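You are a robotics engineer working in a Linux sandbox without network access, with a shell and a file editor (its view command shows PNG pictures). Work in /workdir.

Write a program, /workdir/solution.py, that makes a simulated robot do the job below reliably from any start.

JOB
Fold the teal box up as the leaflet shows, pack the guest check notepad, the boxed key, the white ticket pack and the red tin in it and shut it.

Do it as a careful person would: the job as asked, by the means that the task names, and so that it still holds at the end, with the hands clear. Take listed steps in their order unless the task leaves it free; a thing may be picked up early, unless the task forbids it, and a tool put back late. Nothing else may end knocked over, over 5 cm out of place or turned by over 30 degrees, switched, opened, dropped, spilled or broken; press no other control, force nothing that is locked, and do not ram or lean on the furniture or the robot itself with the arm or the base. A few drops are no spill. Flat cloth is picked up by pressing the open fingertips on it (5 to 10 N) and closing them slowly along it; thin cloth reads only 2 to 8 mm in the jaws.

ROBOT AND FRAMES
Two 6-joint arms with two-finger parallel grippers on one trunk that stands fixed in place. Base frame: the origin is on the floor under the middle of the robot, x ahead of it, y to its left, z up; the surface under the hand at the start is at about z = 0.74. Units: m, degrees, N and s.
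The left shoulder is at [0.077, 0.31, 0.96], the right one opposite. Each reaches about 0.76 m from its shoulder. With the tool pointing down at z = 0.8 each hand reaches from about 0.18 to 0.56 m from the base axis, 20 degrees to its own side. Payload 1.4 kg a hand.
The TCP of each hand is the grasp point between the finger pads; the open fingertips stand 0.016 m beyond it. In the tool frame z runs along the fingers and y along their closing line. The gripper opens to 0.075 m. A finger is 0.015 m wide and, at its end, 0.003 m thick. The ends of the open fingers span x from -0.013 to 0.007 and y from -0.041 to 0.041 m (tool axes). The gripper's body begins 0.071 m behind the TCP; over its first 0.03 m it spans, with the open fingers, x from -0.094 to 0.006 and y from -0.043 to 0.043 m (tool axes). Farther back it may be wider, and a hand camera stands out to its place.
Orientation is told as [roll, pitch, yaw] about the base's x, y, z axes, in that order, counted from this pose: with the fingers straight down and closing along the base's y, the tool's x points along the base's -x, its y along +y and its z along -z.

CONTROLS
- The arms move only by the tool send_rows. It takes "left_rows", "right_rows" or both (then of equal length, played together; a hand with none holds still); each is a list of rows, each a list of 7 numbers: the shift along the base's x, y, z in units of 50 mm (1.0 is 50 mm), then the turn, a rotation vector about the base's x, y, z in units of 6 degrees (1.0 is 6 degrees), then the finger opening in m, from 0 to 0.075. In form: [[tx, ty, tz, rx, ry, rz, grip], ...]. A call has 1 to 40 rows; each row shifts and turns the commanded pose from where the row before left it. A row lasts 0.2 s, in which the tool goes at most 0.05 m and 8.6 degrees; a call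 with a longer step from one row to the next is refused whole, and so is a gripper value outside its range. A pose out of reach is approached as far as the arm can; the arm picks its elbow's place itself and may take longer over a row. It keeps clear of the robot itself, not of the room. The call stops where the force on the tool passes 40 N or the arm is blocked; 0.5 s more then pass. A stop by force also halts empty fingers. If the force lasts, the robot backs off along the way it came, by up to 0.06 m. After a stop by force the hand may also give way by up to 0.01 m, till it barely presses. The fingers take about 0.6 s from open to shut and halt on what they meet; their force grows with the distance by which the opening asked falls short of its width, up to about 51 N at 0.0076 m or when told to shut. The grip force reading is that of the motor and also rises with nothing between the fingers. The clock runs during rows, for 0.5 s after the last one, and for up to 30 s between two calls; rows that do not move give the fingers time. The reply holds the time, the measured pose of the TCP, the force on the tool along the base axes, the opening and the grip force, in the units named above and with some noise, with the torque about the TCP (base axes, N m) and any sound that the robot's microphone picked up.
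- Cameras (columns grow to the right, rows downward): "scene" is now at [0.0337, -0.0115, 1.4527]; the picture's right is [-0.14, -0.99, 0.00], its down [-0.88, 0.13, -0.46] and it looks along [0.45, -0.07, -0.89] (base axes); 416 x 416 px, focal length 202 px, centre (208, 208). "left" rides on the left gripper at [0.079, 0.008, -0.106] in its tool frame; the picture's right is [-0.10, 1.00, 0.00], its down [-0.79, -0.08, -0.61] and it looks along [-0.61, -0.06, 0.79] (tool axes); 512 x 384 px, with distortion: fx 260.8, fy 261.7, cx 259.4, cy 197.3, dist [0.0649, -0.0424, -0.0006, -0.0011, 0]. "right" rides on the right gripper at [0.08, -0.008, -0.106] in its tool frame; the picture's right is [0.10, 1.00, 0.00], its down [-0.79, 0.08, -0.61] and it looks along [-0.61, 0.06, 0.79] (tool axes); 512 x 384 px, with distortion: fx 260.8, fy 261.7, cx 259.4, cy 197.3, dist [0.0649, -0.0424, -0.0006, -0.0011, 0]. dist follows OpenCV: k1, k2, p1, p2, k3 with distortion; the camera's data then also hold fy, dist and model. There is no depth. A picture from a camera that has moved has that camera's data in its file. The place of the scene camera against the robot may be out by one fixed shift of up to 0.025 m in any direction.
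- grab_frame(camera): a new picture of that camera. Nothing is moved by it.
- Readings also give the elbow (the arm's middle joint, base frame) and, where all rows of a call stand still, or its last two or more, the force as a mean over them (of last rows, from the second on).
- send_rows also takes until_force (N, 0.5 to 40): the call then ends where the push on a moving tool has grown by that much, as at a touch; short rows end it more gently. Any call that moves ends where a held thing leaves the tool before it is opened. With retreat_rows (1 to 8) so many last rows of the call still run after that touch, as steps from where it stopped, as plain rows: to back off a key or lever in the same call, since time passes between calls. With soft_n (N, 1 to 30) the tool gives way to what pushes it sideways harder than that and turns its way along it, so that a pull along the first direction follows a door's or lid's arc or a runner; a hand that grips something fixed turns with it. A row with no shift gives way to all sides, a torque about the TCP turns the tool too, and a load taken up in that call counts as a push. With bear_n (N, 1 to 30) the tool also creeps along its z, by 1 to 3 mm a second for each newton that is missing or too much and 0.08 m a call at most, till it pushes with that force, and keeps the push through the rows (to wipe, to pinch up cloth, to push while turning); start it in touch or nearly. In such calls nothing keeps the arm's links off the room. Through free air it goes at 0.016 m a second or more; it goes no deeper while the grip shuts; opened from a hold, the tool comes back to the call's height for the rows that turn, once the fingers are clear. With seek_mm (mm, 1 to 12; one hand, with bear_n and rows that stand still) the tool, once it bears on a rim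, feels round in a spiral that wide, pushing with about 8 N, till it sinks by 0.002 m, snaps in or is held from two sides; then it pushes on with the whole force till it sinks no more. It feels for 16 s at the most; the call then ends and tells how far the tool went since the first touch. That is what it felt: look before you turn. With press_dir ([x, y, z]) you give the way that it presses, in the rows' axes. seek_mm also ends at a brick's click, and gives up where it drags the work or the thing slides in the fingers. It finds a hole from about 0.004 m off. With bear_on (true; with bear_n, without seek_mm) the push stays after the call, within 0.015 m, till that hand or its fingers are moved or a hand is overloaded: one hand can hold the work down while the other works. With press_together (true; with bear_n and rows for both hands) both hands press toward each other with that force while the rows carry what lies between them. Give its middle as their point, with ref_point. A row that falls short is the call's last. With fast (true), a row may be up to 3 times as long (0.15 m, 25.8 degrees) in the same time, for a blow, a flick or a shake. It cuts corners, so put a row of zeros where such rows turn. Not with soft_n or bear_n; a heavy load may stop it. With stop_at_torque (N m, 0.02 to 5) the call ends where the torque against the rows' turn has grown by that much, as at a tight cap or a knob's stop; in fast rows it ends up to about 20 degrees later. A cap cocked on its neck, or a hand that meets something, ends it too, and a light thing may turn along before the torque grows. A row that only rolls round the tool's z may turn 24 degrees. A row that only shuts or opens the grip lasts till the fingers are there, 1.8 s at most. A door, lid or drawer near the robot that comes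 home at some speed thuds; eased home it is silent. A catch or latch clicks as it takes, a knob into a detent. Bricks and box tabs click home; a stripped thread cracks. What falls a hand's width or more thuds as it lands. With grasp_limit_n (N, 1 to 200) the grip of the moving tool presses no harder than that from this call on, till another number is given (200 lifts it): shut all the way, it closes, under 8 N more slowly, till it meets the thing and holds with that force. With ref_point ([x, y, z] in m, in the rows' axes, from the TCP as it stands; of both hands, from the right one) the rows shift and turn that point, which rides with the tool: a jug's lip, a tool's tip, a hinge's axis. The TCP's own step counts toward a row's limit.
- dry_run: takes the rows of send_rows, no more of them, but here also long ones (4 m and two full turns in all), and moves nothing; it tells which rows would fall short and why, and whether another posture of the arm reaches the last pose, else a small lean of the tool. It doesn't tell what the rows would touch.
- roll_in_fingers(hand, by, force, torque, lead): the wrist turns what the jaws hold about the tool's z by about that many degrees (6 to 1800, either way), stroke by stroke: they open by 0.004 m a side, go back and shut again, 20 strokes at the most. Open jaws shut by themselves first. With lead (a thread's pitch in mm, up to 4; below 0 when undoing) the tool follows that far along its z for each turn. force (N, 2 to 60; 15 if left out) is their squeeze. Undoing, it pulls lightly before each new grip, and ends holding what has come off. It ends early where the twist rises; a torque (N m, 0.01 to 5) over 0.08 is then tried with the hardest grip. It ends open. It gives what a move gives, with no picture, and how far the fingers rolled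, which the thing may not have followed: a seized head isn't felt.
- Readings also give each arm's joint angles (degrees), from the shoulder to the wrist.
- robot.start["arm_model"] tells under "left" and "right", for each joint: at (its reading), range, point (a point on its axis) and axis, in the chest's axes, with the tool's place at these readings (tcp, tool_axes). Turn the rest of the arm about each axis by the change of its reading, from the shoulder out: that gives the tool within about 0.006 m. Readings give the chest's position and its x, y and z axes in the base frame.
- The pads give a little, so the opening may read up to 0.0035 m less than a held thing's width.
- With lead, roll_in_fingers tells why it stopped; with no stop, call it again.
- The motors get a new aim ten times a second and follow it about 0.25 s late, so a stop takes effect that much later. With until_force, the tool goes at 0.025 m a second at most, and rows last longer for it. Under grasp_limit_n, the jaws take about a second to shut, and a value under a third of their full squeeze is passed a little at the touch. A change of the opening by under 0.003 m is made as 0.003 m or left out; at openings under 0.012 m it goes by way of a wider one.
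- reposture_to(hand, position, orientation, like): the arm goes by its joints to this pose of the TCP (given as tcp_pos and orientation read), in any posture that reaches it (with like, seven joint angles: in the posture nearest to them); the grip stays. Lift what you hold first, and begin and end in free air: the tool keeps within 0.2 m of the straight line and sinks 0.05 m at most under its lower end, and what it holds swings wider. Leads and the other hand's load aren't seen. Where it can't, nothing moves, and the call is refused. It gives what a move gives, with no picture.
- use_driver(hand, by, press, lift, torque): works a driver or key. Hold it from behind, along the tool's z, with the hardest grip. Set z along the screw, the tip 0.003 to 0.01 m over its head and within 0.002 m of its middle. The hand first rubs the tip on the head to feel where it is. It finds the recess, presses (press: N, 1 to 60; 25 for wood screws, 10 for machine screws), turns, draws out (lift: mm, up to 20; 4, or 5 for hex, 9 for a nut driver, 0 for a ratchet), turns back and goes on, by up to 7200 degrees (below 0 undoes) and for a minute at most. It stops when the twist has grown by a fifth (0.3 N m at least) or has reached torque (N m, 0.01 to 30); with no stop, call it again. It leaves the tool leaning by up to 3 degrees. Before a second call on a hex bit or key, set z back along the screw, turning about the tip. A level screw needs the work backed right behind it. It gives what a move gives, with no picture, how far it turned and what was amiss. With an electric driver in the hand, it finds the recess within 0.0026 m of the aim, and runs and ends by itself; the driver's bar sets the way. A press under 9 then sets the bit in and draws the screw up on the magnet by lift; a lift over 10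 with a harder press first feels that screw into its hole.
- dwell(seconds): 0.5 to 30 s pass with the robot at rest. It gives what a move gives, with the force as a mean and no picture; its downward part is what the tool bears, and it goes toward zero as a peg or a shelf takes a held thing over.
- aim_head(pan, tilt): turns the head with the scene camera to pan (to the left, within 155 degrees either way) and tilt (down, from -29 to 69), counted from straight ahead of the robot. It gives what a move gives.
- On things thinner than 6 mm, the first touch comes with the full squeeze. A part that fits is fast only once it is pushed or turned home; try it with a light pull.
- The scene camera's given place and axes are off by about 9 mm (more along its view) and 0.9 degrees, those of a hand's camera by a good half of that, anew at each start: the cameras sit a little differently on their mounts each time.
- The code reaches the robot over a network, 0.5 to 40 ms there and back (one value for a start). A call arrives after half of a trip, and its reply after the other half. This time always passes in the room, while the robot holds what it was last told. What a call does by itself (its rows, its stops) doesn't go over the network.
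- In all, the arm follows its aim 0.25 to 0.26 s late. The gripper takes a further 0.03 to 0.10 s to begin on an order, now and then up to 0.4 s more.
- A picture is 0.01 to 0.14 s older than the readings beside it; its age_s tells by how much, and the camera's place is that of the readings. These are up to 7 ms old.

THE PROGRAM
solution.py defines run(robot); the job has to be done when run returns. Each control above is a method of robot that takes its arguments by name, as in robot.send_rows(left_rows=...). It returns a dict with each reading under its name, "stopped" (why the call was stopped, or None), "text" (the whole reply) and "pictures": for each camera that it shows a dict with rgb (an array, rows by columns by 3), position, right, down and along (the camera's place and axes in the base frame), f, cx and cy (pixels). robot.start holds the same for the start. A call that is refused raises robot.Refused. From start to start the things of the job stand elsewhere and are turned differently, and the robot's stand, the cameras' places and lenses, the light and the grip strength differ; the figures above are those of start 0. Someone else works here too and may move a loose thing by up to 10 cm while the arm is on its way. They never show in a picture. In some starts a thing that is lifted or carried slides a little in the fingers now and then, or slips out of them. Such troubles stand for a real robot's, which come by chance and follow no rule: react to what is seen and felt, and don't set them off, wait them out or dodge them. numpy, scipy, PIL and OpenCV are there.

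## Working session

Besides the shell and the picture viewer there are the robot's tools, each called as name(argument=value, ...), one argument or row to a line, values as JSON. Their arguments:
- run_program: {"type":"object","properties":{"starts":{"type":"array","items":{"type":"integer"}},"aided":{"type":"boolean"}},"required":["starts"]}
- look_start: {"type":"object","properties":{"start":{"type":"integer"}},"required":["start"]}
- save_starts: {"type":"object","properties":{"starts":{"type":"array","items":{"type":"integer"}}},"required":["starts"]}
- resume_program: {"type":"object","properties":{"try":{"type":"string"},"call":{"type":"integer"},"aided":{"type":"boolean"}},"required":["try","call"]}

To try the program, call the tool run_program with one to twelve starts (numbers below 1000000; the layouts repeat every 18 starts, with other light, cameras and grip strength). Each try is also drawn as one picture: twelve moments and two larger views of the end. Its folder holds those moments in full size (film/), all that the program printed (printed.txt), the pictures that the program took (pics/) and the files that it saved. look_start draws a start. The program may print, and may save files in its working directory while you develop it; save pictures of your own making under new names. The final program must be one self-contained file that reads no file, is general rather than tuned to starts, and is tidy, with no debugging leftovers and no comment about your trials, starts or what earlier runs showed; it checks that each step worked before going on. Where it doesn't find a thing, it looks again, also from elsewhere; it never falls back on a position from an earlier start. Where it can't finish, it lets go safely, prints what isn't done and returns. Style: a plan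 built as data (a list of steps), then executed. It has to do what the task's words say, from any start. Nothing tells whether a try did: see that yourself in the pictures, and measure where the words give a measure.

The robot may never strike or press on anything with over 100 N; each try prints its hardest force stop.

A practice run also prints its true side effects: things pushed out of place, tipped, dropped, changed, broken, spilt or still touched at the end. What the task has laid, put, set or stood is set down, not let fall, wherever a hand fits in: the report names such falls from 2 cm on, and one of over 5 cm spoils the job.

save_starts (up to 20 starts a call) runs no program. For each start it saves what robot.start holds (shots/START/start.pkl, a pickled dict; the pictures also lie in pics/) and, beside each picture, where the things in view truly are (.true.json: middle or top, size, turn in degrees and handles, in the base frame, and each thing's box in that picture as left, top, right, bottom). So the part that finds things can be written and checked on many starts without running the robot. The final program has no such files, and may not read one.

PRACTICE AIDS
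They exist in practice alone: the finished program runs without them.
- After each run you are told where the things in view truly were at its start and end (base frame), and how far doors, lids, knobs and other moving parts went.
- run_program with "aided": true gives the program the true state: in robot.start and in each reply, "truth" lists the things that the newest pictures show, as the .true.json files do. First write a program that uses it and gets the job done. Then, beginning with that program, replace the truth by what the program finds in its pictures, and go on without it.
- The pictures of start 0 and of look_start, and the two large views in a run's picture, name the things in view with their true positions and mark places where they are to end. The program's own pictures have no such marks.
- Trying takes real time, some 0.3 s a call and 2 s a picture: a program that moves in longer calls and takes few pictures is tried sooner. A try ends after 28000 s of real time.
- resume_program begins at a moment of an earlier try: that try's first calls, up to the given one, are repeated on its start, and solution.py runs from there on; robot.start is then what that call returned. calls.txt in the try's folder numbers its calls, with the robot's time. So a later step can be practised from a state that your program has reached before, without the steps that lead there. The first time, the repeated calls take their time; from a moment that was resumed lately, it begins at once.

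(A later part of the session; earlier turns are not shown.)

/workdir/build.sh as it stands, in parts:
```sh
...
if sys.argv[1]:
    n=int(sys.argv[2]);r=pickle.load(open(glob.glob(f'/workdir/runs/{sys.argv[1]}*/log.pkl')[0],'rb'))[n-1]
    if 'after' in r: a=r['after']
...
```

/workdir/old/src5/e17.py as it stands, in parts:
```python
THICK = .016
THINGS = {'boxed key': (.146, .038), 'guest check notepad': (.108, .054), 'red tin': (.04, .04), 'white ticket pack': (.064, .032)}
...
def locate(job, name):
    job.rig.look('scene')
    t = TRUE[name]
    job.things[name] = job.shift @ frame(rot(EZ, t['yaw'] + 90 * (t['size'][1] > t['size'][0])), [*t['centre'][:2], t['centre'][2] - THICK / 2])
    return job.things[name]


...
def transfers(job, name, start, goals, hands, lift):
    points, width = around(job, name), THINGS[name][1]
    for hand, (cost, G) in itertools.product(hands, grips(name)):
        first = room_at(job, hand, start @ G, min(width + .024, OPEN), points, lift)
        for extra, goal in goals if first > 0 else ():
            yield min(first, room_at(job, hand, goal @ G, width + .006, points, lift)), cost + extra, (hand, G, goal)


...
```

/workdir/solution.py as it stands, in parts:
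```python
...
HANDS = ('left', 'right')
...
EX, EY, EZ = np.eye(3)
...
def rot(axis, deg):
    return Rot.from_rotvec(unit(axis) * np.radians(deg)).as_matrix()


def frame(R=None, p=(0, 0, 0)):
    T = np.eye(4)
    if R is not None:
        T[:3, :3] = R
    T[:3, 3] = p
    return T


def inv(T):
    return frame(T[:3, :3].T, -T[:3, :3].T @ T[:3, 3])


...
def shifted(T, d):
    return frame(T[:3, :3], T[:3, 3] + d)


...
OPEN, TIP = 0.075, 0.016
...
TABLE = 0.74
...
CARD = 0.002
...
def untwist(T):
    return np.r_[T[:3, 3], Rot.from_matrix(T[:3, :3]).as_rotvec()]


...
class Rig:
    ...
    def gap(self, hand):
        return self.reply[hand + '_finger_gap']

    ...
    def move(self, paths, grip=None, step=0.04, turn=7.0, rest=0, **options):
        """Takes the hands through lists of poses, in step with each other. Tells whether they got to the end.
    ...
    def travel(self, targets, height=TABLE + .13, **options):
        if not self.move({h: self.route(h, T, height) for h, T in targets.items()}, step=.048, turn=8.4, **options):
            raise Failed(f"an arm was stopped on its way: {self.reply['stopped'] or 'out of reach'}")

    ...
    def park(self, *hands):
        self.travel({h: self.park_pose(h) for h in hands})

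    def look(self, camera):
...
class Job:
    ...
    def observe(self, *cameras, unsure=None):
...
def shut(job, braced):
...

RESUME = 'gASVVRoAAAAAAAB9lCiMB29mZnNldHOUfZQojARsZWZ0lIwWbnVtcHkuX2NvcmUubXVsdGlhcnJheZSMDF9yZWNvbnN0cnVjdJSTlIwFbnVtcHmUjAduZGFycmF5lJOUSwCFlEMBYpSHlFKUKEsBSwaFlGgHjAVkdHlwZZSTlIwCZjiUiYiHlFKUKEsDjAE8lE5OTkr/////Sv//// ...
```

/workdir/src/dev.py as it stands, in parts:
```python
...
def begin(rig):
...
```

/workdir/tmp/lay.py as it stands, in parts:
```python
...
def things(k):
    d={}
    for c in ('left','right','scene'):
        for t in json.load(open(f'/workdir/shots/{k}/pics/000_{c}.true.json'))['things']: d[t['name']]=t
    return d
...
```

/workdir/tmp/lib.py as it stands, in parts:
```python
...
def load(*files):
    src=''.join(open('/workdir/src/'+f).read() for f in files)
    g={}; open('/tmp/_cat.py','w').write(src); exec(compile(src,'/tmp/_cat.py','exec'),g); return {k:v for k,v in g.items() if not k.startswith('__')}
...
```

```bash
cd /workdir/old/exp; for f in e17 e21; do echo "#### $f"; cat $f.py; done
```

```text
#### e17

THICK = .016
THINGS = {'boxed key': (.146, .038), 'guest check notepad': (.108, .054), 'red tin': (.04, .04), 'white ticket pack': (.064, .032)}
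SLOTS = {'boxed key': (0, .040, CARD), 'guest check notepad': (.026, -.017, CARD), 'red tin': (-.056, -.017, CARD),
         'white ticket pack': (.026, -.017, CARD + THICK)}


def thing_points(name, T):
    length, width = THINGS[name]
    return apply(T, block(np.linspace(-.5, .5, int(length / .01) + 2) * length, np.linspace(-.5, .5, 4) * width, (THICK,)))


def locate(job, name):
    job.rig.look('scene')
    t = TRUE[name]
    job.things[name] = job.shift @ frame(rot(EZ, t['yaw'] + 90 * (t['size'][1] > t['size'][0])), [*t['centre'][:2], t['centre'][2] - THICK / 2])
    return job.things[name]


def grips(name):
    length, width = THINGS[name]
    spare = max(length / 2 - .022, 0)
    for slant, along, spin in itertools.product((0, 10, -10, 20, -20, 30, 38, 44), {0, -spare / 2, spare / 2},
                                                range(0, 360, 30 if length == width else 180)):
        R = rot(EZ, spin) @ rot(EY, -slant) @ DOWN
        yield abs(slant) / 5 + 200 * abs(along), tip_pose(R, [along, 0, .002 + .007 * np.sin(np.radians(abs(slant)))])


def around(job, name):
    return np.vstack([job.obstacles()] + [thing_points(n, T) for n, T in job.things.items() if n != name])


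def room_at(job, hand, T, gap, points, lift):
    joints = min(joint_room(hand, shifted(T, z * EZ)) for z in (0, lift))
    if joints < 0:
        return joints - 100
    body = apply(T, np.vstack(hand_parts(gap)[8:]))[:, 2].min() - TABLE
    return min(joints, 1000 * body, *(1000 * hand_clearance(shifted(T, z * EZ), gap, points) + 4 for z in (0, .03, .06)))


def transfers(job, name, start, goals, hands, lift):
    points, width = around(job, name), THINGS[name][1]
    for hand, (cost, G) in itertools.product(hands, grips(name)):
        first = room_at(job, hand, start @ G, min(width + .024, OPEN), points, lift)
        for extra, goal in goals if first > 0 else ():
            yield min(first, room_at(job, hand, goal @ G, width + .006, points, lift)), cost + extra, (hand, G, goal)


def carry(job, name, hand, G, goal, height):
    rig, width = job.rig, THINGS[name][1]
    T = job.things[name] @ G
    rig.travel({hand: shifted(T, .06 * EZ)}, grip={hand: min(width + .024, OPEN)}, height=TABLE + .19, rest=2)
    rig.look(hand)
    rig.move({hand: [shifted(T, .012 * EZ), shifted(T, -.002 * EZ)]}, step=.025, rest=2)
    print('  at', (apply(inv(job.things[name]) @ rig.pose(hand), [0, 0, TIP]) * 1000).round(), rig.force(hand))
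    rig.move({}, grip={hand: 0}, grasp_limit_n=25, rest=2)
    print('  gap', rig.gap(hand))
    T = goal @ G
    rig.travel({hand: shifted(T, .075 * EZ)}, height=height, rest=2)
    rig.look(hand)
    rig.move({hand: [shifted(T, .012 * EZ), shifted(T, -.003 * EZ)]}, step=.02, rest=2)
    print('  down', (apply(inv(goal) @ rig.pose(hand), [0, 0, TIP]) * 1000).round(), rig.force(hand))
    rig.move({}, grip={hand: rig.gap(hand) + .008}, rest=1)
    rig.move({hand: [shifted(T, z * EZ) for z in (.02, .09)]}, step=.03, rest=2)
    rig.look(hand)
    locate(job, name)
    print('  off by', (untwist(inv(goal) @ job.things[name]) * [1000, 1000, 1000, 57, 57, 57]).round())


def pack(job, name):
    rig = job.rig
    turns = range(0, 360, 30 if name == 'red tin' else 180)
    slots = [(0, job.box.T @ frame(rot(EZ, turn), SLOTS[name])) for turn in turns]
    for _ in range(2):
        start = locate(job, name)
        best = max(transfers(job, name, start, slots, HANDS, .16), key=lambda o: min(o[0], 10) - o[1], default=(-1,))
        if best[0] > 1.5:
            print(name, 'direct', best[:2], best[2][0])
            carry(job, name, *best[2], TABLE + .19)
            return rig.park(best[2][0])
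        spots = [(abs(turn) / 30, frame(rot(EZ, turn), [.38, -.01, TABLE])) for turn in range(-90, 91, 30)]
        spots = [(cost, Q @ frame(rot(EZ, half))) for cost, Q in spots for half in (0, 180)
                 if any(o[0] > 1.5 and o[1] < 3 for o in transfers(job, name, Q, slots, HANDS, .16))]
        best = max(transfers(job, name, start, spots, HANDS, .04), key=lambda o: min(o[0], 10) - o[1], default=(-1,))
        print(name, 'relay', best[:2], len(spots))
        carry(job, name, *best[2], TABLE + .05)
        rig.park(best[2][0])


def main(rig):
    job = self = begin(rig)
    rig.park('right')
    job.things = {}
    for name in THINGS:
        locate(job, name)
    for name in THINGS:
        pack(job, name)
    job.observe('scene')
#### e21


def on_lid(lid, radius, down=0.0, flap=90, back=90):
    """(outward, up) from the front crease: a spot on the lid's outside, or so far down the flap's."""
    way = 180 - back - lid
    spot = np.array([-2 * HY, 0]) + polar(LID_Y - HY, 180 - back) + polar(radius, way)
    return spot + (polar(down, way - flap) + polar(CARD / 2, way - flap + 90) if down else polar(CARD / 2, way + 90))


def span(s, inner, outer):
    return s.pose(np.degrees(np.arctan2(*(outer - inner)[::-1])), (inner + outer) / 2), min(np.linalg.norm(outer - inner), OPEN)


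def glide(job, s, pairs, pieces=4):
    pairs = np.array(pairs)
    fine = [a + (b - a) * k for a, b in zip(pairs, pairs[1:]) for k in np.linspace(0, 1, pieces + 1)[1:]]
    path, gaps = zip(*(span(s, *pair) for pair in fine))
    job.rig.move({s.hand: path}, grip={s.hand: gaps}, rest=2, grasp_limit_n=200)


def brace(job):
    rig, hand = job.rig, 'left'
    options = []
    for lean, flip in itertools.product((45, 50, 53, 38), (1, -1)):
        R = job.box.T[:3, :3] @ rot(EX, -lean) @ axes(-EZ, flip * EY)
        T = tip_pose(R, apply(job.box.T, [0, HY + .001 + .006 * np.cos(np.radians(lean)), .04]))
        away = shifted(T, job.box.T[:3, :3] @ [0, .03, .01])
        options.append((job.room(hand, [T, away], .06, np.zeros((0, 3))), abs(lean - 50) / 10 + (flip < 0), (away, T)))
    away, T = job.choose('brace', options)
    rig.travel({hand: away}, grip={hand: .06}, height=TABLE + .08)
    rig.move({hand: [T]}, step=.015, rest=1)


def shut(job, braced):
    rig, hand = job.rig, 'right'
    length, radius = LID_END - LID_Y, .116
    back = job.box.angles['back']
    way = [(45, 2, .125, 15), (65, 4, .122, 15), (88, 8, .12, 10), (90, 30, .118, 5), (90, 48, radius, 0), (90, 60, radius, -5)]
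    first = on_lid(0, length, back=back) + (-.015, -.015)

    def poses(s):
        return [s.pose(15, first + (0, z), -OPEN / 2) for z in (.06, 0)] + [s.pose(lean, on_lid(l, r, back=b), -OPEN / 2) for b, l, r, lean in way]

    s = job.choose('lid', [(min(joint_room(hand, T) for T in poses(s)), abs(slant) / 5, s) for flip in (1, -1) for slant in (0, 15, -15)
                           for s in [Stance(job.box, 'front', hand, 0, slant, flip)]])
    path = poses(s)
    rig.travel({hand: path[0]}, grip={hand: OPEN}, height=TABLE + .19)
    for k, T in enumerate(path[1:]):
        rig.move({hand: [T]}, step=.015, rest=1)
        job.trace(s, f'push {k}')
    if braced:
        brace(job)
        job.trace(s, 'braced')
    inner = on_lid(60, radius)
    pairs = [(inner, inner + polar(OPEN, -5))]
    pairs += [(on_lid(lid, radius), on_lid(lid, length, down, flap)) for lid, flap, down in ((62, 62, .036), (64, 85, .034), (66, 106, .032), (72, 106, .03), (76, 104, .026))]
    pairs += [(on_lid(76, radius), outer) for outer in ((.003, .074), (.02, .092))]
    for k in range(len(pairs) - 1):
        glide(job, s, pairs[k:k + 2])
        job.trace(s, f'tuck {k}')
    gap = rig.grip[hand]
    for lid in (82, 90):
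        rig.move({hand: [s.pose(12, on_lid(lid, radius), -gap / 2)]}, step=.005, rest=2)
        job.trace(s, f'lower {lid}')
    rig.move({hand: [s.pressing(5, 12, on_lid(lid, radius), -gap / 2)]}, step=.005, rest=2)
    job.trace(s, 'press')
    rig.call('dwell', seconds=15)
    rig.move({hand: [s.pose(12, on_lid(90, radius) + (0, z), -gap / 2) for z in (0, .01, .09)]}, step=.01, rest=2)
    job.trace(s, 'off')
    if braced:
        rig.move({'left': [shifted(rig.target('left'), job.box.T[:3, :3] @ [0, .04, .02])]})
    for _ in range(3):
        rig.call('dwell', seconds=10)
        job.trace(s, 'waited')


def main(rig):
    job = self = begin(rig)
    job.fold_flap('flap', (0, .02, -.02, .04), 106, ['right'], lean=16)
    job.shift_box('side-', frame(rot(EZ, 24), [.425, -.38, TABLE]))
    tip_back(job)
    press_home(job)
    shut(job, False)
```

```bash
cd /workdir; cat old/exp/e11.py | head -80; echo ......; cat old/exp/e10.py | head -60; cat tmp/lay.py tmp/tones.py tmp/t_table.py
```

```text
def main(rig):
    job = begin(rig)
    for name, places in (('side+', (0, -.03, .03)), ('inner', (0, -.03, .03)), ('wing+', (.22,)), ('wing-', (.22,)), ('flap', (0, -.03, .03))):
        try:
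            s = job.stance_for(name, places, ['right'], 0)
            hand = s.hand
            rig.travel({hand: s.pose(0, (.022, .08))}, grip={hand: OPEN}, rest=2)
            job.observe(hand, 'scene')
            s.anchor(job.box)
            job.pry(s, 30)
            job.trace(s, 'after')
            rig.move({hand: [s.pose(0, (.022, .08))]})
        except Failed as e:
            print(e)
......


def main(rig):
    job = begin(rig)
    hand = 'right'
    for name, along, flip in (('top', -.02, 1), ('wing-', .215, -1)):
        length = SPAN[name.rstrip('+-')]
        inside, wide = .012, min(OPEN, length + .018)
        K = crease_frame(job.box, name, along)
        flip = max((1, -1), key=lambda f: joint_room(hand, tip_pose(on_crease(K, 0, 0, f), K[:3, 3])))
        def pose(lean, gap, z=CARD / 2):
            return tip_pose(on_crease(K, lean, 0, flip), apply(K, [-inside, 0, z]), -flip * gap / 2)
        rig.travel({hand: pose(0, wide, .06)}, grip={hand: wide}, rest=2)
        print(name, rig.joints(hand).round())
        for press, pinch, lean in ((24, 13, -3), (24, 13, -1), (24, 9, -1), (32, 13, -1), (16, 9, -1), (32, 17, -1)):
            rig.move({hand: [pose(0, wide, .06)]}, grip={hand: wide}, rest=2)
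            job.observe(hand)
            K = crease_frame(job.box, name, along)
            rig.move({hand: [pose(-1.5, wide, .012), pose(-1.5, wide, 0)]}, step=.03, rest=1)
            job.trace(hand, K, flip, 'touch', False)
            rig.move({hand: [loaded(hand, pose(lean, wide), -press * EZ, -flip * wide / 2)]}, step=.02, rest=1)
            job.trace(hand, K, flip, f'press {press} {lean}', False)
            rig.move({hand: [loaded(hand, pose(lean, length + inside), -press * EZ, -flip * (length + inside) / 2)]}, grip={hand: 0}, grasp_limit_n=pinch, rest=4)
            job.trace(hand, K, flip, f'pinch {pinch}', False)
            rig.move({hand: [pose(-1.5, wide)]}, grip={hand: wide}, rest=1)
import sys; sys.path.insert(0,'tmp')
from lib import *
import numpy as np, json
G=load(*CORE); globals().update(G)
IT={'guest check notepad':'N','boxed key':'K','white ticket pack':'T','red tin':'R'}
def things(k):
    d={}
    for c in ('left','right','scene'):
        for t in json.load(open(f'/workdir/shots/{k}/pics/000_{c}.true.json'))['things']: d[t['name']]=t
    return d
if __name__=='__main__':
  for k in range(18):
    d=things(k); b=d['teal box']; out=f"{k:2d} box {b['centre'][0]:.2f},{b['centre'][1]:.2f},{b['yaw']:.0f} "
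    for n,c in IT.items():
        if n not in d: out+=f' {c}:? '; continue
        t=d[n]; yaw=t['yaw']+(90 if t['size'][1]>t['size'][0] else 0)
        res=''
        for hand in HANDS:
            best=None
            for slant in (0,10,-10,20,-20,30,-30,40,-40):
                for y in ((yaw,yaw+180) if c!='R' else range(0,360,30)):
                    R=rot(EZ,y)@rot(EY,slant)@DOWN
                    T=tip_pose(R,[*t['centre'][:2],.744])
                    if min(joint_room(hand,T),joint_room(hand,shifted(T,.05*EZ)))>4 and best is None: best=slant
            res+=f"{hand[0]}{'-' if best is None else best} "
        out+=f" {c}:{t['centre'][0]:.2f},{t['centre'][1]:.2f},{yaw%180:.0f} {res}"
    print(out)
import sys; sys.path.insert(0,'tmp')
from lay import *
SZ={'boxed key': (.146, .038), 'guest check notepad': (.108, .054), 'red tin': (.04, .04), 'white ticket pack': (.064, .032)}
def pose_of(t): return frame(rot(EZ,t['yaw']+90*(t['size'][1]>t['size'][0])),[*t['centre'][:2],t['centre'][2]-.008])
def shot(k,cam):
    st=pickle.load(open(f'/workdir/shots/{k}/start.pkl','rb'))
    class R:
        start=st;Refused=KeyError
        def grab_frame(s,camera): return st
    return Rig(R()).look(cam)
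def ring_colour(v,box):
    P=grid(box.T,np.arange(-.2,.2,.005),np.arange(-.23,.37,.005)).reshape(-1,3)
    xy=apply(inv(box.T),P)[:,:2]
    d=np.max([depth_inside(PANELS[n][3],xy) for n in NAMES],0)
    uv=v.project(P[(d<-.012)&(d>-.05)])[None]
    c=sample(v.smooth,uv)[0][(sample(v.free,uv)[0]>0)&(sample(v.teal,uv)[0]<.15)]
    return np.median(c,0),len(c)
def tones(rgb,mat):
    c=np.log((rgb+8)/(mat+8)); return np.stack([c.mean(-1),c[...,0]-c[...,1],c[...,2]-c[...,1]],-1)
if __name__=='__main__':
  for k in range(18):
    d=things(k); v=shot(k,'scene'); b=d['teal box']; box,_=place_by_outline(v,Box(frame(rot(EZ,b['yaw']),[*b['centre'][:2],TABLE])),range(-4,5,2),.04)
    off=box.T[:3,3]-[*b['centre'][:2],TABLE]
    mat,n=ring_colour(v,box); out=f'{k:2d} {mat.round()} '
    for name,(L,W) in SZ.items():
        if name not in d: continue
        uv=v.project(grid(shifted(pose_of(d[name]),off+[0,0,.016]),np.linspace(-.3,.3,9)*L,np.linspace(-.25,.25,5)*W))
        if sample(v.free,uv).min()>0: out+=IT[name]+str(np.median(tones(sample(v.smooth,uv),mat).reshape(-1,3),0).round(2))+' '
    uv=v.project(grid(box.T,np.linspace(-.08,.08,9),np.linspace(-.1,.25,20))); f=sample(v.free,uv)>0
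    print(out,'C',np.median(tones(sample(v.smooth,uv),mat)[f],0).round(2))
  print({n:d[n]['size'] for n in SZ})
import sys; sys.path.insert(0,'tmp')
import lib; lib.CORE[:]='kin.py body.py cam.py box.py fit.py rig.py table.py'.split()
from tones import *
import time
ims=[]
for k in range(18):
    d=things(k); b=d['teal box']; v=shot(k,'scene')
    box,_=place_by_outline(v,Box(level(*b['centre'][:2],b['yaw'])),range(-6,7,2),.06)
    off=box.T[:3,3]-[*b['centre'][:2],TABLE]
    mat=mat_colour([v],box); tb=Table(v,mat,box); out=f'{k:2d} front {tb.front:.3f} left {tb.left:.3f} '; found={}
    t0=time.time()
    for n in SIZES:
        T,sc=find_thing(v,mat,n,np.array([.48,0,TABLE]),.36,.003,lambda P: tb.inset(P)>-.005)
        e=untwist(inv(shifted(pose_of(d[n]),off))@T) if n in d else np.full(6,9)
        out+=f' {IT[n]} {sc:.2f} {np.hypot(*e[:2])*1000:.0f}/{(np.degrees(e[5])+90)%180-90 if n!=TIN else 0:.0f}'
        if np.hypot(*e[:2])<.03: found[n]=T
    print(out)
    tb.mark_obstacles(found)
    P=grid(frame(None,[0,0,TABLE]),np.arange(.80,.12,-.004),np.arange(.48,-.8,-.004)); im=sample(v.rgb,v.project(P)).copy()
    im[tb.clearance(P)<.001,0]=255; im[tb.clearance(P+[0,0,.1])<.001,2]=255; im[abs(tb.inset(P))<.002]=(255,255,0); ims.append(im)
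sheet(ims,4)
```

View /workdir/start0/pics/000_scene.png

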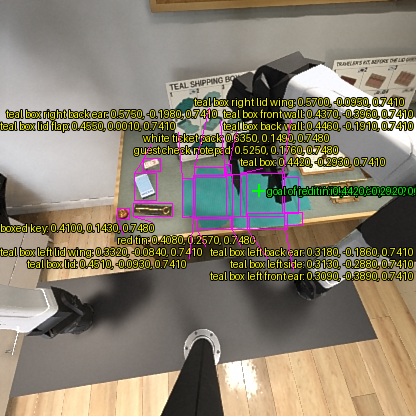

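```bash
cd /workdir; python3 tmp/lay.py; python3 tmp/t_table.py; cat shots/0/pics/000_scene.true.json | head -c 2500
```

```text
 0 box 0.44,-0.29,-3  N:0.53,0.18,19 l0 r-  K:0.41,0.14,79 l0 r-20  T:0.64,0.15,110 l-40 r-  R:0.41,0.26,173 l0 r-40 
 1 box 0.34,-0.28,16  N:0.36,0.09,94 l0 r0  K:0.24,0.06,99 l0 r0  T:0.50,0.05,116 l-10 r-  R:0.49,-0.05,38 l20 r0 
 2 box 0.43,-0.27,21  N:0.49,0.12,97 l0 r-  K:0.37,0.10,131 l0 r0  T:0.57,0.02,49 l- r-30  R:0.67,0.03,62 l- r- 
 3 box 0.40,-0.25,6  N:0.55,0.14,7 l-10 r-  K:0.37,0.18,72 l0 r-30  T:0.57,0.24,122 l-10 r-  R:0.51,0.06,167 l0 r-30 
 4 box 0.40,-0.26,-18  N:0.47,0.19,96 l0 r-  K:0.37,0.24,102 l0 r-40  T:0.54,0.30,6 l-10 r-  R:0.56,0.09,145 l10 r-40 
 5 box 0.42,-0.18,-167  N:0.52,0.14,11 l-10 r-40  K:0.36,0.15,172 l0 r0  T:0.65,0.15,66 l- r-  R:0.63,0.07,70 l-30 r- 
 6 box 0.39,-0.21,-169  N:0.50,0.14,25 l0 r-40  K:0.34,0.12,120 l0 r0  T:0.62,0.13,20 l-30 r-  R:0.50,0.00,136 l0 r0 
 7 box 0.45,-0.28,-9  N:0.47,0.11,26 l0 r-30  K:0.34,0.01,90 l0 r0  T:0.71,0.14,6 l- r-  R:0.60,0.15,162 l-20 r- 
 8 box 0.38,-0.39,2  N:0.38,0.04,49 l0 r0  K:0.62,0.06,48 l- r-  T:0.50,0.13,172 l0 r-  R:0.52,-0.06,4 l-30 r0 
 9 box 0.49,-0.33,38  N:0.55,0.13,99 l0 r-  K:0.40,0.09,91 l0 r-10  T:0.68,0.04,152 l- r-  R:0.52,0.01,32 l0 r10 
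10 box 0.37,-0.30,23  N:0.45,0.14,99 l0 r-40  K:0.30,0.18,94 l0 r-20  T:0.55,0.19,27 l-10 r-  R:0.23,0.11,173 l0 r0 
11 box 0.46,-0.28,1  N:0.45,0.15,123 l0 r-  K:0.33,0.18,108 l0 r-20  T:0.65,0.21,124 l-40 r-  R:0.55,0.23,95 l0 r- 
12 box 0.34,-0.28,-9  N:0.56,0.02,151 l-30 r40  K:0.25,0.08,81 l0 r0  T:0.40,0.13,170 l0 r10  R:0.24,-0.06,35 l0 r0 
13 box 0.41,-0.34,3  N:0.37,0.12,121 l0 r0  K:0.26,0.08,91 l0 r0  T:0.46,0.02,81 l0 r-10  R:0.51,0.14,125 l0 r-40 
14 box 0.38,-0.25,1  N:0.37,0.16,71 l0 r-20  K:0.37,0.27,173 l0 r-  T:0.54,0.11,147 l-10 r-  R:0.46,0.17,98 l0 r-30 
15 box 0.39,-0.19,-18  N:0.44,0.12,0 l0 r-30  K:0.32,0.12,63 l0 r-10  T:0.61,0.14,1 l-30 r-  R:0.60,0.23,119 l10 r- 
16 box 0.43,-0.28,15  N:0.46,0.15,62 l0 r-30  K:0.33,0.16,107 l0 r-20  T:0.55,0.19,70 l0 r-  R:0.67,0.08,168 l-40 r- 
17 box 0.40,-0.27,18  N:0.43,0.20,75 l0 r-40  K:0.32,0.17,115 l0 r-20  T:0.57,0.21,171 l-10 r-  R:0.55,0.07,68 l10 r-40 
 0 front 0.295 left 0.291  N 1.37 7/-1 K 1.50 4/-1 T 1.59 5/-2 R 1.29 0/0
 1 front 0.250 left 0.090  N 0.70 11/-1 K 1.31 11/3 T 1.17 135/-23 R 1.36 10/0
 2 front 0.325 left 0.150  N 0.60 13/41 K 1.34 4/1 T 1.50 15/-4 R 1.25 8/0
 3 front 0.195 left 0.295  N 1.32 5/-1 K 1.57 4/0 T 1.31 226/-29 R 1.10 3/0
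 4 front 0.240 left 0.330  N 1.25 6/0 K 1.50 9/0 T 1.32 250/54 R 1.34 8/0
 5 front 0.285 left 0.180  N 0.35 307/79 K 1.22 4/-1 T 0.76 18/-69 R 1.35 6/0
 6 front 0.235 left 0.240  N 1.16 12/-1 K 1.58 11/0 T 1.67 12/-2 R 1.18 16/0
 7 front 0.300 left 0.180  N 1.21 1/-2 K 1.39 7/-3 T 1.66 4/0 R 1.19 11/0
 8 front 0.250 left 0.185  N 0.92 3/-1 K 1.66 10/0 T 1.57 3/-4 R 1.32 7/0
 9 front 0.370 left 0.070  N 0.39 365/84 K 0.53 22/2 T 1.41 116/37 R 0.95 13/0
10 front 0.205 left 0.290  N 1.04 7/-6 K 1.39 6/2 T 1.46 9/-3 R 0.96 8/0
11 front 0.330 left 0.285  N 1.19 13/3 K 1.33 16/0 T 1.31 150/62 R 0.26 163/0
12 front 0.195 left 0.208  N 1.27 9/2 K 1.45 14/3 T 1.49 14/4 R 0.93 12/0
13 front 0.195 left 0.190  N 1.26 9/-1 K 1.33 6/-1 T 1.57 6/-3 R 1.35 3/0
14 front 0.210 left 0.290  N 1.16 8/-2 K 1.21 12/1 T 1.49 9/0 R 1.29 11/0
15 front 0.250 left 0.295  N 1.53 9/0 K 1.49 13/3 T 1.61 10/2 R 1.28 17/0
16 front 0.245 left 0.210  N 1.18 7/-2 K 1.41 9/-2 T 1.40 221/14 R 1.31 16/0
17 front 0.230 left 0.295  N 0.39 397/-63 K 1.42 8/2 T 1.29 287/69 R 1.31 12/0
{"time_s": 0.0, "things": [{"name": "teal box", "centre": [0.442, -0.293, 0.741], "size": [0.202, 0.149, 0.002], "yaw": -3.0, "tilt": 0, "foot_top_z": [0.74, 0.742], "box": [240, 173, 284, 216]}, {"name": "guest check notepad", "centre": [0.525, 0.176, 0.748], "size": [0.054, 0.108, 0.016], "yaw": 109.0, "tilt": 0, "foot_top_z": [0.74, 0.756], "box": [134, 173, 156, 200]}, {"name": "teal box inside", "top": [0.442, -0.292, 0.742], "size": [0.176, 0.116], "yaw": -3.0}, {"name": "boxed key", "centre": [0.41, 0.143, 0.748], "size": [0.146, 0.038, 0.016], "yaw": -101.0, "tilt": 0, "foot_top_z": [0.74, 0.756], "box": [133, 203, 172, 216]}, {"name": "white ticket pack", "centre": [0.635, 0.149, 0.748], "size": [0.032, 0.064, 0.016], "yaw":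 20.0, "tilt": 0, "foot_top_z": [0.74, 0.756], "box": [143, 158, 160, 171]}, {"name": "red tin", "centre": [0.408, 0.257, 0.748], "size": [0.04, 0.04, 0.016], "yaw": 173.0, "tilt": 0, "foot_top_z": [0.74, 0.756], "box": [117, 208, 129, 219]}, {"name": "teal box left back ear", "centre": [0.318, -0.186, 0.741], "handles": [[0.33, -0.164, 0.741]], "moves": "turns", "axis": [1.0, -0.05, 0.0], "pivot": [0.316, -0.215, 0.741], "now": 0.0, "shut_open": [90.0, 0.0], "box": [232, 216, 249, 229]}, {"name": "teal box left lid wing", "centre": [0.332, -0.084, 0.741], "handles": [[0.314, -0.069, 0.741]], "moves": "turns", "axis": [0.05, 1.0, 0.0], "pivot": [0.354, -0.088, 0.741], "now": 0.0, "shut_open": [90.0, 0.0], "box": [197, 216, 231, 229]}, {"name": "teal box left side", "centre": [0.313, -0.288, 0.741], "moves": "turns", "axis": [0.05, 1.0, 0.0], "pivot": [0.341, -0.289, 0.741], "now": 0.0, "shut_open": [90.0, 0.0], "box": [247, 213, 287, 229]}, {"name": "teal box back wall", "centre": [0.446, -0.191, 0.741], "moves": "turns", "axis": [1.0, -0.05, 0.0], "pivot": [0.445, -0.219, 0.741], "now": -0.0, "shut_open": [90.0, 0.0], "box": [226, 174, 246, 216]}, {"name": "teal box lid", "centre": [0.451, -0.093, 0.741], "moves": "turns", "axis": [1.0, -0.05, 0.0], "pivot": [0.448, -0.164, 0.741], "now": 0.0, "shut_open": [90.0, 0.0], "box": [193, 175, 232, 218]}, {"name": "teal box left front ear", "centre": [0.309, -0.389, 0.741], "handles": [[0.319, -0.412, 0.741]], "moves": "turns", "axis": [-1.0, 0.05, 0.0], "pivot": [0.31, -0.36, 0.741], "now": -0.0, "shut_open": [90.0, 0.0], "box": [284, 212, 302, 225]}, {"name": "teal box lid flap", "centre": [0.455, 0.001, 0.741], "handles": [[0.456, 0.018, 0.741]], "moves": "turns", "axis": [1.0, -0
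```

View /workdir/tmp/a.png

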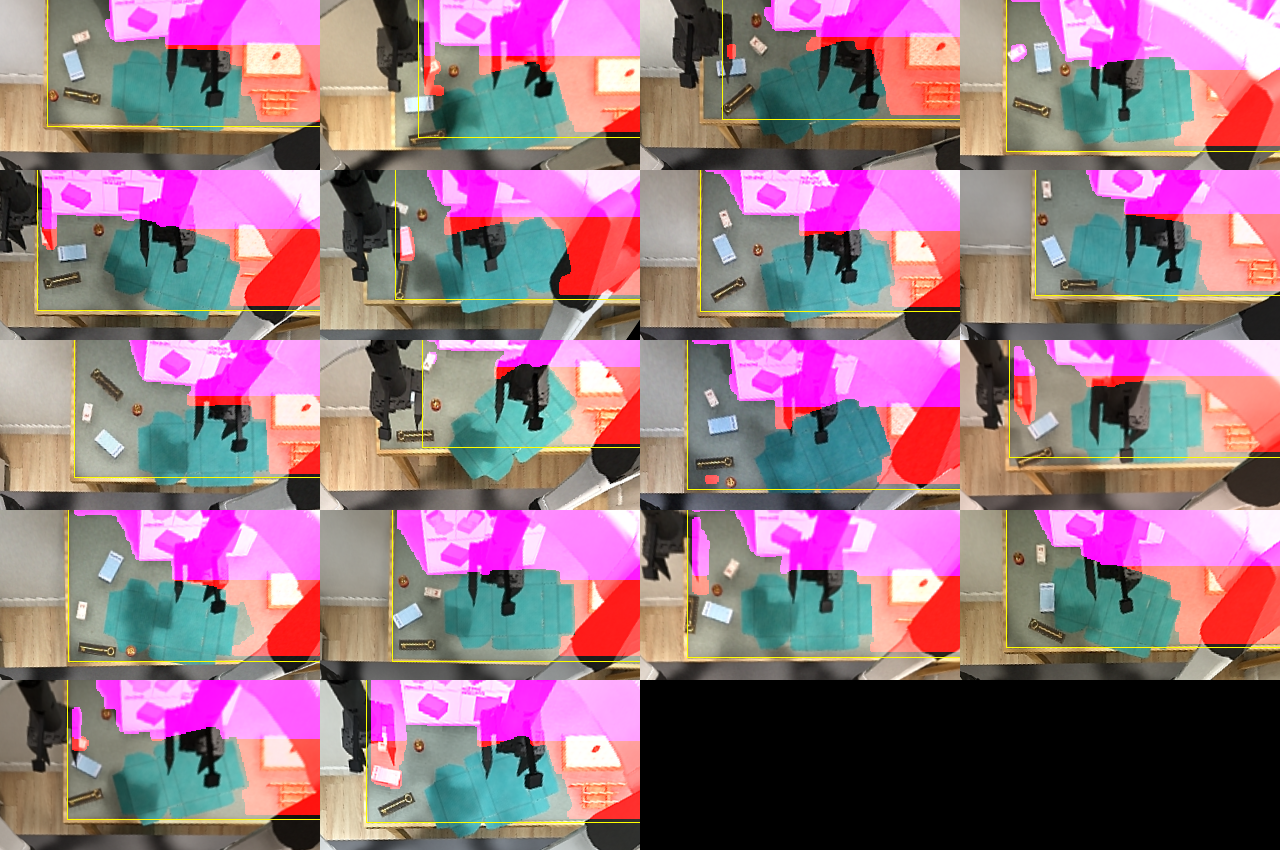

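```bash
cd /workdir; ls old/src5; cat old/src5/ORDER; cat > old/build5.sh <<'E'
#!/bin/bash
cd /workdir/old/src5; cat $(cat ORDER) dev.py $1 > /workdir/solution.py
python3 - "$2" "$3" >> /workdir/solution.py <<'P'
import sys,pickle,glob,base64
n=int(sys.argv[2]);r=pickle.load(open(glob.glob(f'/workdir/runs/{sys.argv[1]}*/log.pkl')[0],'rb'))[n-1]
print('\n\nRESUME =',repr(base64.b64encode(pickle.dumps(dict(r['after'],n=n))).decode()))
P
python3 -m py_compile /workdir/solution.py
E
chmod +x old/build5.sh
cat > old/src5/e22.py <<'E'

SLOTS = {'guest check notepad': (0, .035, CARD), 'boxed key': (0, -.025, CARD), 'white ticket pack': (0, -.025, CARD + THICK), 'red tin': (0, .035, CARD + THICK)}


def carry(job, name, hand, G, goal, height):
    rig, width = job.rig, THINGS[name][1]
    for _ in range(3):
        before = job.things[name]
        T = before @ G
        rig.travel({hand: shifted(T, .06 * EZ)}, grip={hand: min(width + .024, OPEN)}, height=TABLE + .19, rest=2)
        rig.look(hand)
        locate(job, name)
        if np.linalg.norm(job.things[name][:3, 3] - before[:3, 3]) < .004:
            break
        print('  moved', name)
        return False
    rig.move({hand: [shifted(T, .012 * EZ), shifted(T, -.002 * EZ)]}, step=.025, rest=2)
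    rig.move({}, grip={hand: 0}, grasp_limit_n=25, rest=2)
    print('  gap', rig.gap(hand))
    T = goal @ G
    rig.travel({hand: shifted(T, .075 * EZ)}, height=height, rest=2)
    rig.move({hand: [shifted(T, .012 * EZ), shifted(T, -.007 * EZ)]}, step=.02, rest=2)
    rig.move({}, grip={hand: rig.gap(hand) + .008}, rest=1)
    rig.move({hand: [shifted(T, z * EZ) for z in (.02, .09)]}, step=.03, rest=2)
    rig.look(hand)
    locate(job, name)
    print('  off by', (untwist(inv(goal) @ job.things[name]) * [1000, 1000, 1000, 57, 57, 57]).round())
    return True


def pack(job, name):
    rig = job.rig
    turns = range(0, 360, 30 if name == 'red tin' else 180)
    slots = [(0, job.box.T @ frame(rot(EZ, turn), SLOTS[name])) for turn in turns]
    for _ in range(5):
        start = locate(job, name)
        best = max(transfers(job, name, start, slots, HANDS, .16), key=lambda o: min(o[0], 10) - o[1], default=(-1,))
        if best[0] > 1.5:
            print(name, 'direct', best[:2], best[2][0])
            done = carry(job, name, *best[2], TABLE + .19)
            rig.park(best[2][0])
            if done:
                return
            continue
        spots = [(abs(turn) / 30, frame(rot(EZ, turn), [.38, -.01, TABLE])) for turn in range(-90, 91, 30)]
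        spots = [(cost, Q @ frame(rot(EZ, half))) for cost, Q in spots for half in (0, 180)
                 if any(o[0] > 1.5 and o[1] < 3 for o in transfers(job, name, Q, slots, HANDS, .16))]
        best = max(transfers(job, name, start, spots, HANDS, .04), key=lambda o: min(o[0], 10) - o[1], default=(-1,))
        print(name, 'relay', best[:2], len(spots))
        carry(job, name, *best[2], TABLE + .05)
        rig.park(best[2][0])


def main(rig):
    job = self = begin(rig)
    rig.park('right')
    job.things = {}
    for name in SLOTS:
        locate(job, name)
    for name in SLOTS:
        pack(job, name)
    job.observe('scene')
    shut(job, False)
    rig.park('right')
    job.observe('scene')
E
cp old/exp/e17.py old/exp/e21.py old/src5/ 2>/dev/null; old/build5.sh "e17.py e21.py e22.py" 051 371; sed -n 368,373p runs/051_start0/calls.txt | cut -c1-150
```

```text
ORDER
body.py
box.py
calib.py
cam.py
dev.py
dev_old.py
e1.py
e10.py
e11.py
e12.py
e13.py
e14.py
e15.py
e16.py
e17.py
e18.py
e19.py
e2.py
e20.py
e21.py
e3.py
e4.py
e5.py
e6.py
e7.py
e8.py
e9.py
fit.py
job.py
kin.py
rig.py
t.py
kin.py body.py cam.py box.py fit.py rig.py calib.py job.py
368 601.6 s grab_frame
369 603.0 s send_rows
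370 603.0 s grab_frame
371 603.1 s grab_frame
372 606.8 s send_rows
373 608.5 s send_rows
```

resume_program(
  try="051_start0",
  call=371,
  aided=true,
)

```text
start 0: the program ran to its end; ended at 856 s after 148 calls; force stops 1, the hardest at 40 N; side effects: none; picture: runs/052_start0/film.png
truly, at the start (base frame, m): teal box middle [0.442, -0.293, 0.741], turned -3.0 degrees; guest check notepad middle [0.525, 0.176, 0.748], turned 109.0 degrees; teal box inside top [0.442, -0.292, 0.742], turned -3.0 degrees; boxed key middle [0.41, 0.143, 0.748], turned -101.0 degrees; white ticket pack middle [0.635, 0.149, 0.748], turned 20.0 degrees; red tin middle [0.408, 0.257, 0.748], turned 173.0 degrees; teal box left back ear middle [0.318, -0.186, 0.741], turned to 0.0 degrees (shut 90.0, open 0.0); teal box left lid wing middle [0.332, -0.084, 0.741], turned to 0.0 degrees (shut 90.0, open 0.0); teal box left side middle [0.313, -0.288, 0.741], turned to 0.0 degrees (shut 90.0, open 0.0); teal box back wall middle [0.446, -0.191, 0.741], turned to -0.0 degrees (shut 90.0, open 0.0); teal box lid middle [0.451, -0.093, 0.741], turned to 0.0 degrees (shut 90.0, open 0.0); teal box left front ear middle [0.309, -0.389, 0.741], turned to -0.0 degrees (shut 90.0, open 0.0); teal box lid flap middle [0.455, 0.001, 0.741], turned to -0.0 degrees (shut 90.0, open 0.0); teal box front wall middle [0.437, -0.396, 0.741], turned to -0.0 degrees (shut 90.0, open 0.0); teal box right back ear middle [0.575, -0.198, 0.741], turned to 0.0 degrees (shut 90.0, open 0.0); teal box right lid wing middle [0.57, -0.095, 0.741], turned to 0.0 degrees (shut 90.0, open 0.0)
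truly, at the end (base frame, m): teal box middle [0.4, -0.374, 0.741], turned 19.0 degrees; boxed key middle [0.406, -0.392, 0.75], turned -161.0 degrees; red tin middle [0.386, -0.338, 0.766], turned -73.0 degrees; teal box left lid wing middle [0.306, -0.396, 0.827], turned to 91.4 degrees (shut 90.0, open 0.0); teal box lid flap middle [0.418, -0.422, 0.888], turned to 37.1 degrees (shut 90.0, open 0.0); teal box lid middle [0.392, -0.349, 0.841], turned to 56.7 degrees (shut 90.0, open 0.0); teal box left side middle [0.305, -0.407, 0.769], turned to 89.2 degrees (shut 90.0, open 0.0); teal box wall top middle [0.424, -0.442, 0.796], turned to 87.0 degrees (shut 90.0, open 0.0); teal box inner wall middle [0.423, -0.44, 0.769], turned to 92.2 degrees (shut 90.0, open 0.0); teal box front wall middle [0.425, -0.445, 0.769], turned to 89.5 degrees (shut 90.0, open 0.0); teal box back wall middle [0.375, -0.301, 0.768], turned to 83.4 degrees (shut 90.0, open 0.0); short divider middle [0.366, -0.625, 0.755], turned -90.0 degrees; short divider middle [0.4, -0.625, 0.755], turned -90.0 degrees; divider rest middle [0.4, -0.625, 0.746], turned -90.0 degrees; long divider middle [0.434, -0.625, 0.755], turned -90.0 degrees; keepsake box lid middle [0.57, -0.608, 0.756], turned -90.0 degrees
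truly, parts that move: teal box left back ear turns from 90 (shut) to 0 (open) degrees: 0 at the start, 0 to 90 on the way, 89.2 at the end; teal box left lid wing turns from 90 (shut) to 0 (open) degrees: 0 at the start, 0 to 91.6 on the way, 91.4 at the end; teal box left side turns from 90 (shut) to 0 (open) degrees: 0 at the start, 0 to 89.8 on the way, 89.2 at the end; teal box back wall turns from 90 (shut) to 0 (open) degrees: -0 at the start, -0.4 to 90.6 on the way, 83.4 at the end; teal box lid turns from 90 (shut) to 0 (open) degrees: 0 at the start, -1.2 to 88.1 on the way, 56.7 at the end; teal box left front ear turns from 90 (shut) to 0 (open) degrees: -0 at the start, -0 to 89.7 on the way, 89.6 at the end; teal box lid flap turns from 90 (shut) to 0 (open) degrees: -0 at the start, -0 to 105.6 on the way, 37.1 at the end; teal box front wall turns from 90 (shut) to 0 (open) degrees: -0 at the start, -0 to 89.5 on the way, 89.5 at the end
 160 -20 166] lean 4.4 gap 74.7 0.7 F [-1 -1  0] -0.0 back:90 lid:24 back ear+:89 [0.427, -0.386]
   #486 front push 5 [-67 136   8 136] lean -0.1 gap 74.7 0.1 F [-3 -2  0] 0.1 back:90 lid:43 back ear-:90 back ear+:89 [0.427, -0.386]
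   #488 front push 6 [-52 117  23 110] lean -5.0 gap 74.7 0.2 F [-2 -2  0] 0.0 back:90 lid:56 back ear-:90 back ear+:89 [0.427, -0.386]
   #490 front tuck 0 [-47 113   7 105] lean -7.8 gap 54.6 0.9 F [-3 -4  0] 0.0 back:90 lid:60 flap:68 back ear-:90 back ear+:89 [0.427, -0.387]
   #492 front tuck 1 [-24  97  18  83] lean -17.9 gap 44.6 0.5 F [-2 -2  0] -0.0 back:90 lid:71 flap:66 back ear-:90 back ear+:90 [0.438, -0.388]
   #494 front tuck 2 [-6 63 29 48] lean -23.0 gap 37.5 3.3 F [ 0 -1 12] 0.0 back:91 lid:87 flap:36 back ear-:90 back ear+:90 [0.438, -0.389]
   #496 front tuck 3 [-6 63 28 47] lean -25.5 gap 37.2 0.5 F [ 0 -1 18] -0.0 back:91 lid:87 flap:39 back ear-:90 back ear+:90 [0.438, -0.388]
   #498 front tuck 4 [-6 62 27 47] lean -25.3 gap 36.0 9.1 F [ 2 -1 18] 0.1 back:91 lid:87 flap:40 back ear-:90 back ear+:90 [0.438, -0.388]
   #500 front tuck 5 [-40  81  -1  70] lean -15.5 gap 41.2 0.1 F [4 5 0] 0.1 back:88 lid:82 flap:50 back ear-:90 back ear+:90 [0.4, -0.374]
   #502 front tuck 6 [-38  83  19  90] lean 7.4 gap 57.3 0.1 F [1 0 0] 0.0 back:88 lid:81 flap:50 back ear-:90 back ear+:90 [0.4, -0.374]
   #504 front lower 82 [-34  71  22  83] lean 11.8 gap 57.3 0.0 F [ 0  1 -1] 0.0 back:89 lid:85 flap:50 back ear-:90 back ear+:90 [0.4, -0.374]
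   #506 front lower 90 [-32  64  24  76] lean 12.4 gap 57.0 0.1 F [1 1 3] 0.1 back:90 lid:87 flap:39 back ear-:90 back ear+:90 [0.4, -0.374]
   #508 front press [-33  61  23  73] lean 12.3 gap 57.0 0.0 F [1 0 6] 0.2 back:90 lid:88 flap:22 back ear-:90 back ear+:90 [0.4, -0.374]
   #511 front off [-34 142  22 154] lean 12.0 gap 57.3 0.1 F [ 0 -1  0] -0.0 back:84 lid:59 flap:36 back ear-:90 back ear+:89 [0.4, -0.374]
   #513 front waited [-34 143  22 155] lean 12.0 gap 57.3 0.1 F [ 1  0 -1] 0.0 back:84 lid:59 flap:37 back ear-:90 back ear+:89 [0.4, -0.374]
   #515 front waited [-34 143  22 155] lean 12.1 gap 57.3 0.2 F [0 1 0] -0.0 back:84 lid:59 flap:37 back ear-:90 back ear+:89 [0.4, -0.374]
   #517 front waited [-34 143  22 155] lean 12.1 gap 57.3 0.1 F [0 1 0] -0.0 back:84 lid:59 flap:37 back ear-:90 back ear+:89 [0.4, -0.374]
  see #519 [ 0.455 -0.437] 35.5 share 0.22 err [ 30 -74   0  17] back:35/83 lid:-1/57 flap:61/37 side-:84/89 back ear-:87/90 side+:83/89 back ear+:85/89
```

```bash
cd /workdir; cat runs/052_start0/printed.txt | cut -c1-200
```

```text
guest check notepad relay (np.float64(11.247171751770857), 0.0) 14
  gap 0.0533
  off by [-4.  2.  0.  0. -0. -0.]
guest check notepad direct (np.float64(17.48577682492501), 2.0) right
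  gap 0.0536
  off by [ 0.  2.  0. -0. -0. -1.]
boxed key direct (np.float64(3.9558477491987882), 6.0) right
  moved boxed key
boxed key direct (np.float64(6.106880047907211), 4.0) right
  gap 0.0375
  off by [-0.  0.  0. -0. -0.  1.]
white ticket pack relay (np.float64(15.625758721386497), 8.8) 14
  gap 0.031
  off by [-2.  2.  0.  0. -0. -1.]
white ticket pack direct (np.float64(5.8599734951990765), 0.0) right
  gap 0.0316
  off by [-2. -0.  0. -0. -0. -0.]
red tin relay (np.float64(22.93528081883908), 0.0) 14
  gap 0.0387
  off by [ 3.  0.  0.  0. -0. -0.]
red tin direct (np.float64(6.9506190702178365), 0.0) right
  gap 0.0384
  ! 467 ['carry', 'pack', 'main'] stopped in row 7 (right hand): the force on the tool passed its limit at 40 N (the reading []
  off by [ 1. -2.  0. -0.  0. -2.]
  see #473 [ 0.426 -0.383] 22.9 share 0.67 err [0 0 0 0] side+:92/89
  choose lid 16.0 {'hand': 'right', 'along': 0, 'slant': 0, 'flip': -1}
   #476 front push 0 [-330   95 -258  114] lean 14.7 gap 74.4 0.1 F [-1 -1  1] 0.0  [0.424, -0.381]
   #478 front push 1 [-277  128 -205  147] lean 14.8 gap 74.4 0.0 F [-1  1  0] 0.0 back:46 [0.427, -0.386]
   #480 front push 2 [-218  161 -146  180] lean 14.8 gap 74.7 0.3 F [0 0 0] -0.0 back:64 lid:3 back ear+:88 [0.427, -0.386]
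   #482 front push 3 [-142  175  -68  187] lean 9.8 gap 74.7 0.1 F [-2 -4 -2] -0.0 back:87 lid:5 back ear+:89 [0.427, -0.386]
   #484 front push 4 [-95 160 -20 166] lean 4.4 gap 74.7 0.7 F [-1 -1  0] -0.0 back:90 lid:24 back ear+:89 [0.427, -0.386]
   #486 front push 5 [-67 136   8 136] lean -0.1 gap 74.7 0.1 F [-3 -2  0] 0.1 back:90 lid:43 back ear-:90 back ear+:89 [0.427, -0.386]
   #488 front push 6 [-52 117  23 110] lean -5.0 gap 74.7 0.2 F [-2 -2  0] 0.0 back:90 lid:56 back ear-:90 back ear+:89 [0.427, -0.386]
   #490 front tuck 0 [-47 113   7 105] lean -7.8 gap 54.6 0.9 F [-3 -4  0] 0.0 back:90 lid:60 flap:68 back ear-:90 back ear+:89 [0.427, -0.387]
   #492 front tuck 1 [-24  97  18  83] lean -17.9 gap 44.6 0.5 F [-2 -2  0] -0.0 back:90 lid:71 flap:66 back ear-:90 back ear+:90 [0.438, -0.388]
   #494 front tuck 2 [-6 63 29 48] lean -23.0 gap 37.5 3.3 F [ 0 -1 12] 0.0 back:91 lid:87 flap:36 back ear-:90 back ear+:90 [0.438, -0.389]
   #496 front tuck 3 [-6 63 28 47] lean -25.5 gap 37.2 0.5 F [ 0 -1 18] -0.0 back:91 lid:87 flap:39 back ear-:90 back ear+:90 [0.438, -0.388]
   #498 front tuck 4 [-6 62 27 47] lean -25.3 gap 36.0 9.1 F [ 2 -1 18] 0.1 back:91 lid:87 flap:40 back ear-:90 back ear+:90 [0.438, -0.388]
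   #500 front tuck 5 [-40  81  -1  70] lean -15.5 gap 41.2 0.1 F [4 5 0] 0.1 back:88 lid:82 flap:50 back ear-:90 back ear+:90 [0.4, -0.374]
   #502 front tuck 6 [-38  83  19  90] lean 7.4 gap 57.3 0.1 F [1 0 0] 0.0 back:88 lid:81 flap:50 back ear-:90 back ear+:90 [0.4, -0.374]
   #504 front lower 82 [-34  71  22  83] lean 11.8 gap 57.3 0.0 F [ 0  1 -1] 0.0 back:89 lid:85 flap:50 back ear-:90 back ear+:90 [0.4, -0.374]
   #506 front lower 90 [-32  64  24  76] lean 12.4 gap 57.0 0.1 F [1 1 3] 0.1 back:90 lid:87 flap:39 back ear-:90 back ear+:90 [0.4, -0.374]
   #508 front press [-33  61  23  73] lean 12.3 gap 57.0 0.0 F [1 0 6] 0.2 back:90 lid:88 flap:22 back ear-:90 back ear+:90 [0.4, -0.374]
   #511 front off [-34 142  22 154] lean 12.0 gap 57.3 0.1 F [ 0 -1  0] -0.0 back:84 lid:59 flap:36 back ear-:90 back ear+:89 [0.4, -0.374]
   #513 front waited [-34 143  22 155] lean 12.0 gap 57.3 0.1 F [ 1  0 -1] 0.0 back:84 lid:59 flap:37 back ear-:90 back ear+:89 [0.4, -0.374]
   #515 front waited [-34 143  22 155] lean 12.1 gap 57.3 0.2 F [0 1 0] -0.0 back:84 lid:59 flap:37 back ear-:90 back ear+:89 [0.4, -0.374]
   #517 front waited [-34 143  22 155] lean 12.1 gap 57.3 0.1 F [0 1 0] -0.0 back:84 lid:59 flap:37 back ear-:90 back ear+:89 [0.4, -0.374]
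  see #519 [ 0.455 -0.437] 35.5 share 0.22 err [ 30 -74   0  17] back:35/83 lid:-1/57 flap:61/37 side-:84/89 back ear-:87/90 side+:83/89 back ear+:85/89
```

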